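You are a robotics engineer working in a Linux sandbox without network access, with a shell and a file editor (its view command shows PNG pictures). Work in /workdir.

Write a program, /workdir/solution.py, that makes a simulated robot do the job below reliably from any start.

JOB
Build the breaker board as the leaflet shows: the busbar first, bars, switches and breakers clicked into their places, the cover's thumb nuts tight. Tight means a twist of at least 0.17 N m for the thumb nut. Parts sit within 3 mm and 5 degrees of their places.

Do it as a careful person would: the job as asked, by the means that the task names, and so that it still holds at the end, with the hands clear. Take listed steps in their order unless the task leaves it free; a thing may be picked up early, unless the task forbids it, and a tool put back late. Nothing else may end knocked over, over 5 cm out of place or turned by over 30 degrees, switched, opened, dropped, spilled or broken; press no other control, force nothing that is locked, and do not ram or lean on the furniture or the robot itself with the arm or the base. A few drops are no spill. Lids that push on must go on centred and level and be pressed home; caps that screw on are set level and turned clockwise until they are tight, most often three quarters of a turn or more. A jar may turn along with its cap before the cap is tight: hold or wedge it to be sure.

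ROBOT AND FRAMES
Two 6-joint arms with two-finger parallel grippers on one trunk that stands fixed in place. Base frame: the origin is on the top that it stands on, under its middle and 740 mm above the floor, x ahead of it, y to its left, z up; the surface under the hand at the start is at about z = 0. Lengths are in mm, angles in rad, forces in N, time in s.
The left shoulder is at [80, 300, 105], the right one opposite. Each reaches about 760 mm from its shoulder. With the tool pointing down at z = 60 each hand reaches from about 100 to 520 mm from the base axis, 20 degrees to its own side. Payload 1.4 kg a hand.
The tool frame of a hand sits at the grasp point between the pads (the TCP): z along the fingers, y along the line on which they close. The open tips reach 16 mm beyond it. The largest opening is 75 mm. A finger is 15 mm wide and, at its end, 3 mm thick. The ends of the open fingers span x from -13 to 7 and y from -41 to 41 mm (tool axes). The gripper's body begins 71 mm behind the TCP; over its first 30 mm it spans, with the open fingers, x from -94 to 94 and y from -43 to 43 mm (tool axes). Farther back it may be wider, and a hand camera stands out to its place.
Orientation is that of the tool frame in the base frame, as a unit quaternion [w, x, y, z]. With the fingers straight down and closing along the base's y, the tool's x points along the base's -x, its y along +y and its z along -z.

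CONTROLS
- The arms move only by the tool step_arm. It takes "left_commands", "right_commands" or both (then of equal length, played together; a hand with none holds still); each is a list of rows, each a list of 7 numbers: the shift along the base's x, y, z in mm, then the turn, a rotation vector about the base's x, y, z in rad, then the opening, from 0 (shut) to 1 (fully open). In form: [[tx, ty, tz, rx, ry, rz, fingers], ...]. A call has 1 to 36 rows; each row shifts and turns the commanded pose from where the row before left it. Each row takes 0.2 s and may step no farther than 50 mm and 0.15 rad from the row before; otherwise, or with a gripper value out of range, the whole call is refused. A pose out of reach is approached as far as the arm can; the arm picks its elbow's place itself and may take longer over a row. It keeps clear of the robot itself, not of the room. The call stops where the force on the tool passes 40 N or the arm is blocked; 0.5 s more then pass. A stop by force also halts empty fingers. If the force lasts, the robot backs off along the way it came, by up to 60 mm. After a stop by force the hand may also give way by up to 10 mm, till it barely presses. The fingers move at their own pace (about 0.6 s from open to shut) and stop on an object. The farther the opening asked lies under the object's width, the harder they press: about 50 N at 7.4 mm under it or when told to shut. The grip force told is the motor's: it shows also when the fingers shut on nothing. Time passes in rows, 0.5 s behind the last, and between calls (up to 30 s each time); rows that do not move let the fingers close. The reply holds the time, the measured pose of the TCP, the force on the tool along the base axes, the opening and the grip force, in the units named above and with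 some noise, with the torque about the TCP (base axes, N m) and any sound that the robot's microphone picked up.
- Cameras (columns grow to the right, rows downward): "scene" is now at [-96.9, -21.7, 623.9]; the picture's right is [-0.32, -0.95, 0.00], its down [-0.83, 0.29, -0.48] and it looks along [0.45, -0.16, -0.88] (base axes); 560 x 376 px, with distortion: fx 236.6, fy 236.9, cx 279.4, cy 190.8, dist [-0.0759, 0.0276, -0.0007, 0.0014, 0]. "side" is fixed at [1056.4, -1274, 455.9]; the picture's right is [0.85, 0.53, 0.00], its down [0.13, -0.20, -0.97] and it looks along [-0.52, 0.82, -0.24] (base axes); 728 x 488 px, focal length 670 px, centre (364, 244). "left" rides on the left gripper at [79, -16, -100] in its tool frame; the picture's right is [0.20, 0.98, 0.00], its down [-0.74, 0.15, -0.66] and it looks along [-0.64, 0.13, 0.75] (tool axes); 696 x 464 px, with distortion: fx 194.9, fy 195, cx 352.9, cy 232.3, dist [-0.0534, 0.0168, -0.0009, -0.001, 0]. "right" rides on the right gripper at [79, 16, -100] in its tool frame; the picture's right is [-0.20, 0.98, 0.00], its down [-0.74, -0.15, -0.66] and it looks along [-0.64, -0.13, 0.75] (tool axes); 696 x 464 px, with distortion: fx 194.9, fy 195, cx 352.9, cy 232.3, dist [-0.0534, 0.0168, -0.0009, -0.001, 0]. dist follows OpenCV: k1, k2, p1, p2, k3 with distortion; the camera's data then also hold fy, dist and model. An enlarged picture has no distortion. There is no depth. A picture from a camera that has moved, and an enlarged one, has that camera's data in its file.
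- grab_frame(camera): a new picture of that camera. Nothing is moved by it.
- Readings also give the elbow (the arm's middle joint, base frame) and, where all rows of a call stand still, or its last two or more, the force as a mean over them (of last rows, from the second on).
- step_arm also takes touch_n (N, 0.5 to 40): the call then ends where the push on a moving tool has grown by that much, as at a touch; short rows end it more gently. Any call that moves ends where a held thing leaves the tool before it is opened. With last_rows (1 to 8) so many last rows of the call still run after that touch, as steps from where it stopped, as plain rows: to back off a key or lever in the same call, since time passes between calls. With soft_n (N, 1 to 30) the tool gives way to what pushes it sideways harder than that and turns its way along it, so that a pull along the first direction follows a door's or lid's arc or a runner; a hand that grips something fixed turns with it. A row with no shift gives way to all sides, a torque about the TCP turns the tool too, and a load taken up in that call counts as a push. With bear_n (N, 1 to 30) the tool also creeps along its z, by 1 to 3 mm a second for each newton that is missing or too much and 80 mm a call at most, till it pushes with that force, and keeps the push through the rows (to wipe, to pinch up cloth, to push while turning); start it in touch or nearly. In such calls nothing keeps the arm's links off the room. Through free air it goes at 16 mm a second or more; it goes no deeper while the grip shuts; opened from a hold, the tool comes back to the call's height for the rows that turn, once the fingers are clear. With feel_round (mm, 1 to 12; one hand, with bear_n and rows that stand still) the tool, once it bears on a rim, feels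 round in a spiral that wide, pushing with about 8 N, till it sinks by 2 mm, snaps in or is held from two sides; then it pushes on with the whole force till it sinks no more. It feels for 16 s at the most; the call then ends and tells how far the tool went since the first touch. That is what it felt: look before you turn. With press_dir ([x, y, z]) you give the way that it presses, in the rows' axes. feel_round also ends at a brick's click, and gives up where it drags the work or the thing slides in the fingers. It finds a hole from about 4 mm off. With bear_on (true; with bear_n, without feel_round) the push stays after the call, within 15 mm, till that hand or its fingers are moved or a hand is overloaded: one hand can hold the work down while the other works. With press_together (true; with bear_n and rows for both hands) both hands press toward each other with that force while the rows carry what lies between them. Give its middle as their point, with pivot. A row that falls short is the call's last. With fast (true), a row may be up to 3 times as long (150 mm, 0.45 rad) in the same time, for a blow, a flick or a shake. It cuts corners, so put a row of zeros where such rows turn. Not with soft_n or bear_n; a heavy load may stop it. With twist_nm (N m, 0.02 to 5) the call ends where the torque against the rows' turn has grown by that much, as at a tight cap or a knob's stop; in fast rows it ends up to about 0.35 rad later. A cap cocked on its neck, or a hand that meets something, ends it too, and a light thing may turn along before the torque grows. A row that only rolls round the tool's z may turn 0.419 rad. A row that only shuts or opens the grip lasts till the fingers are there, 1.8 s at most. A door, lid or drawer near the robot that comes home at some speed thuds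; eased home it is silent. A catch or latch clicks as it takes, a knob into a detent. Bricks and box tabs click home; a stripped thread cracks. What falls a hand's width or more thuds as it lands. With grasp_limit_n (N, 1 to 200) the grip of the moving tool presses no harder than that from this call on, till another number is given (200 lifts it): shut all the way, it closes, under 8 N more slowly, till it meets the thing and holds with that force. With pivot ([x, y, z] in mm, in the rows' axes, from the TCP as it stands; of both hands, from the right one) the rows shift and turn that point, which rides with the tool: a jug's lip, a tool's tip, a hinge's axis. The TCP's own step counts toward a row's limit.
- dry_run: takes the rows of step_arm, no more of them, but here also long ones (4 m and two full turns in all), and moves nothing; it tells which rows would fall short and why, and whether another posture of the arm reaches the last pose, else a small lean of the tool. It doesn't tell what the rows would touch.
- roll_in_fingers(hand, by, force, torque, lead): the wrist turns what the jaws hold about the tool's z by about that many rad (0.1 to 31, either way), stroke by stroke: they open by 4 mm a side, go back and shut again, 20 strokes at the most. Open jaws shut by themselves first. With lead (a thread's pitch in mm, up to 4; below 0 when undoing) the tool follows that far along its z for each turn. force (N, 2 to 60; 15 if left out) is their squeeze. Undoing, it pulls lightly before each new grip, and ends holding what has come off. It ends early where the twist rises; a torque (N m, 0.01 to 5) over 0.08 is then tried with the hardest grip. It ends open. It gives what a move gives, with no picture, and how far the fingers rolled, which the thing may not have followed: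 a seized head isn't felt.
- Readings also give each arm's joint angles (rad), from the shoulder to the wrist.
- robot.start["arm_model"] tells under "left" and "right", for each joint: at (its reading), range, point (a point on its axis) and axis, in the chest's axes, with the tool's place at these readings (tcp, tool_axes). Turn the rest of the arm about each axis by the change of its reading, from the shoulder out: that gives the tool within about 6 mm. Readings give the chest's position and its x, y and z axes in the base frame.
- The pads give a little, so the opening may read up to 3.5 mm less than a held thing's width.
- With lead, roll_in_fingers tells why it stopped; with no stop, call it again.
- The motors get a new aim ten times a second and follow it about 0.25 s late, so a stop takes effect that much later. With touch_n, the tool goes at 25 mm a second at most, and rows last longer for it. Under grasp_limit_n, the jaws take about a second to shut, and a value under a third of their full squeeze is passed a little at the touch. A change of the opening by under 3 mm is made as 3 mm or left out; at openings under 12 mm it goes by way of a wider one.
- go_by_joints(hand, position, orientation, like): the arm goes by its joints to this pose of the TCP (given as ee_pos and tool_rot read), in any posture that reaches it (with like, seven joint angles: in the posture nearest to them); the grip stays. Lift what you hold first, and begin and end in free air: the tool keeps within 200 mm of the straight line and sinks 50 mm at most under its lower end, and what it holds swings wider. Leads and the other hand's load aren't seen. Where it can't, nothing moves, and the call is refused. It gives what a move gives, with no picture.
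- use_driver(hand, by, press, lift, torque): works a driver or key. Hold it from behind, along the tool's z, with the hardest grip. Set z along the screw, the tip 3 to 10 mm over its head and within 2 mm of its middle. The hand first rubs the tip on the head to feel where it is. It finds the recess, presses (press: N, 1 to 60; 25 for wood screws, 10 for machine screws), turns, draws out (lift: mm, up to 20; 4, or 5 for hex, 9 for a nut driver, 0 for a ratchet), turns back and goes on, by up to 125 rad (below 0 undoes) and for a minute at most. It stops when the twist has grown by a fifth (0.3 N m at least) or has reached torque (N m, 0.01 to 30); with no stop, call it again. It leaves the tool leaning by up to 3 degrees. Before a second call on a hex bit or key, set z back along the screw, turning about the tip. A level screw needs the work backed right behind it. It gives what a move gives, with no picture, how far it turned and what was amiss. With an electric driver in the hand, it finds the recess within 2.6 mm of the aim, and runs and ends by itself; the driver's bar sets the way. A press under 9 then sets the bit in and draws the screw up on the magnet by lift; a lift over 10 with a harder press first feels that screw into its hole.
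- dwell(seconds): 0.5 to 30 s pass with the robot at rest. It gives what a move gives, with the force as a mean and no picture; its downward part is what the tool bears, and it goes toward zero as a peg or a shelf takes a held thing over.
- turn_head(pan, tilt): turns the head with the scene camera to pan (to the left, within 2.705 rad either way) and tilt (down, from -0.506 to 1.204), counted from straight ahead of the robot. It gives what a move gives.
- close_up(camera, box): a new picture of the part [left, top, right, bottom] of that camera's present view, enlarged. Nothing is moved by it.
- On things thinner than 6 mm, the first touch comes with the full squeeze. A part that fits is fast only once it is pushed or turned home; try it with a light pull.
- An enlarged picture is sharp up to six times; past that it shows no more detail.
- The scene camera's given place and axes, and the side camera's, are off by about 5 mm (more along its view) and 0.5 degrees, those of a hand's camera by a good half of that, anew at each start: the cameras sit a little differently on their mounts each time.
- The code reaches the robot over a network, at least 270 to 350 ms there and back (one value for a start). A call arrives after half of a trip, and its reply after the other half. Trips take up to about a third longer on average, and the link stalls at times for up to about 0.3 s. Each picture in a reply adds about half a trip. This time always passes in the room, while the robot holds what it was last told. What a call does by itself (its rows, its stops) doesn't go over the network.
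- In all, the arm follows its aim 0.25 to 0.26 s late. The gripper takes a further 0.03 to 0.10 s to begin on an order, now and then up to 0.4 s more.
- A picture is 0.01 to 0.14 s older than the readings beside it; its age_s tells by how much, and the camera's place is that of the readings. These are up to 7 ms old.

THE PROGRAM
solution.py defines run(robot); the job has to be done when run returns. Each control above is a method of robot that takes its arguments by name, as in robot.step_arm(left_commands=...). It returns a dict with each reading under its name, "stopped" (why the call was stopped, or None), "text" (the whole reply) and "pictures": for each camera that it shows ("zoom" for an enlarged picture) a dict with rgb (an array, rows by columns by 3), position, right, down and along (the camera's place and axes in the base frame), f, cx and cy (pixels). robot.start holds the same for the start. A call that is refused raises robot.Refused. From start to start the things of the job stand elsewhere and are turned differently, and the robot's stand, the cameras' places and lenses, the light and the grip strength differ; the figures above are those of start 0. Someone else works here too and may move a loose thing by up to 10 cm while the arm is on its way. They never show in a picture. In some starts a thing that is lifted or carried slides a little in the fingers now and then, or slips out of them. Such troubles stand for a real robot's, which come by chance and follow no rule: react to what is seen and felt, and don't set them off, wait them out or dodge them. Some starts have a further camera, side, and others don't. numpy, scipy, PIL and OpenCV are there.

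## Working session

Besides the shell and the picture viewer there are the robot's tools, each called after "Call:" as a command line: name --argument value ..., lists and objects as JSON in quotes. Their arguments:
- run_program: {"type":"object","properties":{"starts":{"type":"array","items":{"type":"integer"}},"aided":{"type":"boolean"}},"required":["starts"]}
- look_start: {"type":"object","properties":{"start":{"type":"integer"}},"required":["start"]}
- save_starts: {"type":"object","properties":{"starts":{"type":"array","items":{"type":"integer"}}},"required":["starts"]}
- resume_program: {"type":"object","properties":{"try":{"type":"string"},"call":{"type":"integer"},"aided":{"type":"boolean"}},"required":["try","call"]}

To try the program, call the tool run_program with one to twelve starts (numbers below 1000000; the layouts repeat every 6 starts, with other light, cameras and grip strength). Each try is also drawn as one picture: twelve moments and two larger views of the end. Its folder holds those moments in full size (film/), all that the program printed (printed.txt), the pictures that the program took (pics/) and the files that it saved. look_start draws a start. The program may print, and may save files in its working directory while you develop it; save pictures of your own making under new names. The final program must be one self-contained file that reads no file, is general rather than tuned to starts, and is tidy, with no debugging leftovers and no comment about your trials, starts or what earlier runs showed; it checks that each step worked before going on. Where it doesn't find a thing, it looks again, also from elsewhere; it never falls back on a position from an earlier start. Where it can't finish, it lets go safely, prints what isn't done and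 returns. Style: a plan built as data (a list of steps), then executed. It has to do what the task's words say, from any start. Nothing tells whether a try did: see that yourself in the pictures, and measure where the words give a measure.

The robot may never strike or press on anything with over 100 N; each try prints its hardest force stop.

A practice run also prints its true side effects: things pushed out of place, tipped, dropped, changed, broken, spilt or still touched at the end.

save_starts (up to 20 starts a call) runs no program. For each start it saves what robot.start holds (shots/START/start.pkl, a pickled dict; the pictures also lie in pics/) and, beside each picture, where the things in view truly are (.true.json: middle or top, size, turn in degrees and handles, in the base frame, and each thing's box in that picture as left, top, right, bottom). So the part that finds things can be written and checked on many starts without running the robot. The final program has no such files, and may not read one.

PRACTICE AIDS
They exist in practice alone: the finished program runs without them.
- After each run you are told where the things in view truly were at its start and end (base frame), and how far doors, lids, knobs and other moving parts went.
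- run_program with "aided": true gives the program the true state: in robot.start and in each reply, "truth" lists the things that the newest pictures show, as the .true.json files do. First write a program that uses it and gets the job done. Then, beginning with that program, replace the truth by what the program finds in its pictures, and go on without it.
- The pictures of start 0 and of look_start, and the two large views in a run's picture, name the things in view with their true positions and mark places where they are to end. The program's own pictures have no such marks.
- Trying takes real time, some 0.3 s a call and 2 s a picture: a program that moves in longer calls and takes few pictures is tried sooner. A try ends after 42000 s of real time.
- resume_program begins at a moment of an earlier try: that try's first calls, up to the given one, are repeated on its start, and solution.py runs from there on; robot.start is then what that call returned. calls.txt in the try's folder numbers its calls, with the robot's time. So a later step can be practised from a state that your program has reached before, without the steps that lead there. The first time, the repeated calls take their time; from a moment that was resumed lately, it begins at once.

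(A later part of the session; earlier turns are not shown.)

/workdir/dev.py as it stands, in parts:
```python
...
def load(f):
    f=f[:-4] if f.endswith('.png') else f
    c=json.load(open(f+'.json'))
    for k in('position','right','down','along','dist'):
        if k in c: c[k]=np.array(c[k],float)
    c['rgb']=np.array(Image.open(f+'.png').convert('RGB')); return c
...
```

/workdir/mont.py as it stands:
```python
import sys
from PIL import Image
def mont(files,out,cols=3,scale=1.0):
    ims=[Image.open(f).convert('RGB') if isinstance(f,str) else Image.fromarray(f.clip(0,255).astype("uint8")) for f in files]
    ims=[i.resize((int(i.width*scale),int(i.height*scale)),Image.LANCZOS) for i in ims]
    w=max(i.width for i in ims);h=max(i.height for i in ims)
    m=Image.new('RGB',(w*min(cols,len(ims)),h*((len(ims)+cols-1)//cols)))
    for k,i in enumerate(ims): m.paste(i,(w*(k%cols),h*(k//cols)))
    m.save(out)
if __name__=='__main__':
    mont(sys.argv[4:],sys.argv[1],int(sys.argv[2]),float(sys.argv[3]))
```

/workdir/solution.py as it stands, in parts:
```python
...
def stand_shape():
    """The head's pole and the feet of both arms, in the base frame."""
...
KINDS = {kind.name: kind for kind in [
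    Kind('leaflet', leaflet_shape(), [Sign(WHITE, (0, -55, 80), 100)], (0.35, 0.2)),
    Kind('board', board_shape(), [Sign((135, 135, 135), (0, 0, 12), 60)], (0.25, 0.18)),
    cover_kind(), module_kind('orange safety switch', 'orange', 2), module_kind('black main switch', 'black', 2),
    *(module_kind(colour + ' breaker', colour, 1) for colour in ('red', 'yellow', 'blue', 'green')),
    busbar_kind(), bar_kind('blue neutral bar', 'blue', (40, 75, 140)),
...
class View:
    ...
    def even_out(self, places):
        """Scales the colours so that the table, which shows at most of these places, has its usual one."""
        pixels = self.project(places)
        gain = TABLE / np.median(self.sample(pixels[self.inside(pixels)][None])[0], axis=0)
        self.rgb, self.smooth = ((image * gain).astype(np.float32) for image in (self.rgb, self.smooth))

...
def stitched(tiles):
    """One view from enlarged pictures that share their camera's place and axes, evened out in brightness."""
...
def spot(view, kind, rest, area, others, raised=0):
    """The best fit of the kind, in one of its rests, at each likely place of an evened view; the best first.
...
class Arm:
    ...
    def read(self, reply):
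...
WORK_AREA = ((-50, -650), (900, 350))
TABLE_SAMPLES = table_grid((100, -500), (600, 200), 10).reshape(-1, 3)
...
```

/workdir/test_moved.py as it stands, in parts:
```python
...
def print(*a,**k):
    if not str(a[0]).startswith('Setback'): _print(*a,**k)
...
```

View /workdir/runs/062_start320/film.png

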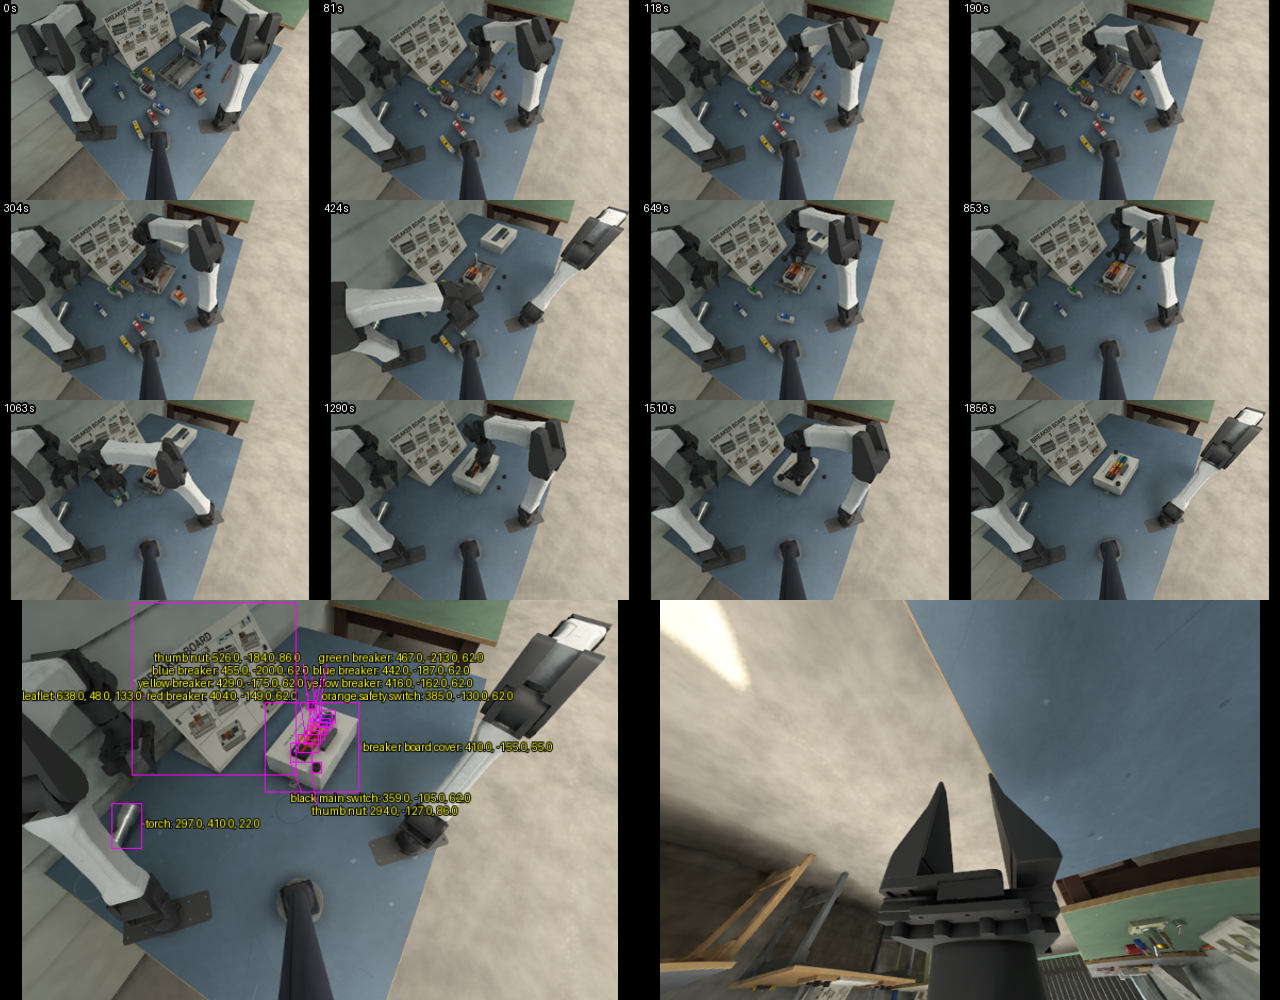

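```bash
cd /workdir; cmp solution.py runs/062_start323/solution.py && echo same; head -5 runs/062_start319/calls.txt | cut -c1-250; grep -hciE "thud|leant|left the tool|stopped|crack|pop" runs/062_start3*/calls.txt | tr '\n' ' '; echo; grep -n "#" solution.py | grep -v -- "-----" | cut -c1-150; grep -nE "open\(|pickle|truth|/workdir|aided|trial" solution.py | cut -c1-140
```

```text
same
1 0.2 s grab_frame
2 0.7 s close_up
3 7.4 s step_arm
4 7.7 s grab_frame
5 8.2 s close_up
0 0 0 0 0 0 0 0 0 0 0 0 
92:        self.limits[2, 1] -= 0.4                    # folded any farther, the arm meets its own foot
146:SHEEN = 100.0                                       # the grey that a glossy face takes on when seen nearly edge on
978:FRICTION = vec(4, 22, 16, 13, 14, 14) / 1000       # how far each joint trails its command, rad
979:STIFFNESS = vec(80, 85, 72, 10, 10, 10) * 1000     # N mm / rad
1025:        self.eyes = []                              # where the camera was told to be, in the tool's frame as read
1026:        self.errors = np.zeros(15)                  # six joints, the base's shift, the tool's shift and turn
1028:        self.lag = np.zeros(6)                      # command less reading, joint by joint
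1031:        self.heard = collections.Counter()          # 'snap' as a catch takes, 'pop' as one lets go
1302:        self.arms[0].home[0] -= 1.1 * self.arms[0].chain.axes[0][2]     # it rests swung out of the head's view
1304:        self.wanted = collections.Counter(wanted)   # the loose things by kind
1306:        self.built = []                             # the names and places of the parts that are built in
1307:        self.handled = set()                        # the names of the parts that were reached for, and may have fallen
1308:        self.head, self.elbow_room = None, None     # where the head's camera is, and a map of the free table
1309:        self.blanks = []                            # the poses of things that were not found or reached there
1310:        self.mishaps = []                           # the sides and tool poses of moves that went wrong
1338:    # ---- looking over the table
1442:    # ---- measuring with the hands' cameras
1526:JOINT_STEP = vec(0.05, 0.05, 0.07, 0.1, 0.1, 0.1)   # how finely a way is checked, rad
2136:# place: on the board. rise, aside: where the part comes from. gates: heights over the place where it gets tight.
2137:# force: how hard it is pressed down at the most, in N.
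2155:FAILURES = (Trouble, ValueError, RuntimeError, cv2.error)   # the libraries raise these on a picture of no use
```

```bash
cd /workdir && cat > s3.py <<'E'
exec(open('dev.py').read())
def log(*a): pass
for s,name in ((319,'blue neutral bar'),(320,'cover')):
    fs=sorted(glob.glob(f'runs/062_start{s}/pics/*.png'),key=lambda f:int(f.split('/')[-1].split('_')[0]))
    heads=[i for i,f in enumerate(fs) if f.endswith('_scene.png') and all('zoom' in g for g in fs[i+1:i+10]) and len(fs[i+1:i+10])==9]
    for i in heads:
        v=stitched([load(f) for f in fs[i+1:i+10]]); v.even_out(TABLE_SAMPLES); k=KINDS[name]
        print(s,fs[i].split('/')[-1],name,[(round(float(f.score),2),f.T[:2,3].round().tolist()) for f in spot(v,k,k.rests[0],WORK_AREA,[(stand_shape(),np.eye(4))])[:1]])
E
python3 s3.py; cat runs/062_start316/printed.txt; cmp solution.py solution_v3.py && echo "solution.py unchanged"
```

```text
319 008_scene.png blue neutral bar [(0.16, [468.0, -393.0])]
319 092_scene.png blue neutral bar [(0.19, [377.0, -404.0])]
320 008_scene.png cover [(0.74, [681.0, -336.0])]
320 770_scene.png cover [(0.73, [703.0, -420.0])]
Setback: the hand does not reach there.
A nut is tight at 0.34 N m.
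A nut is tight at 0.33 N m.
The board is built.
solution.py unchanged
```

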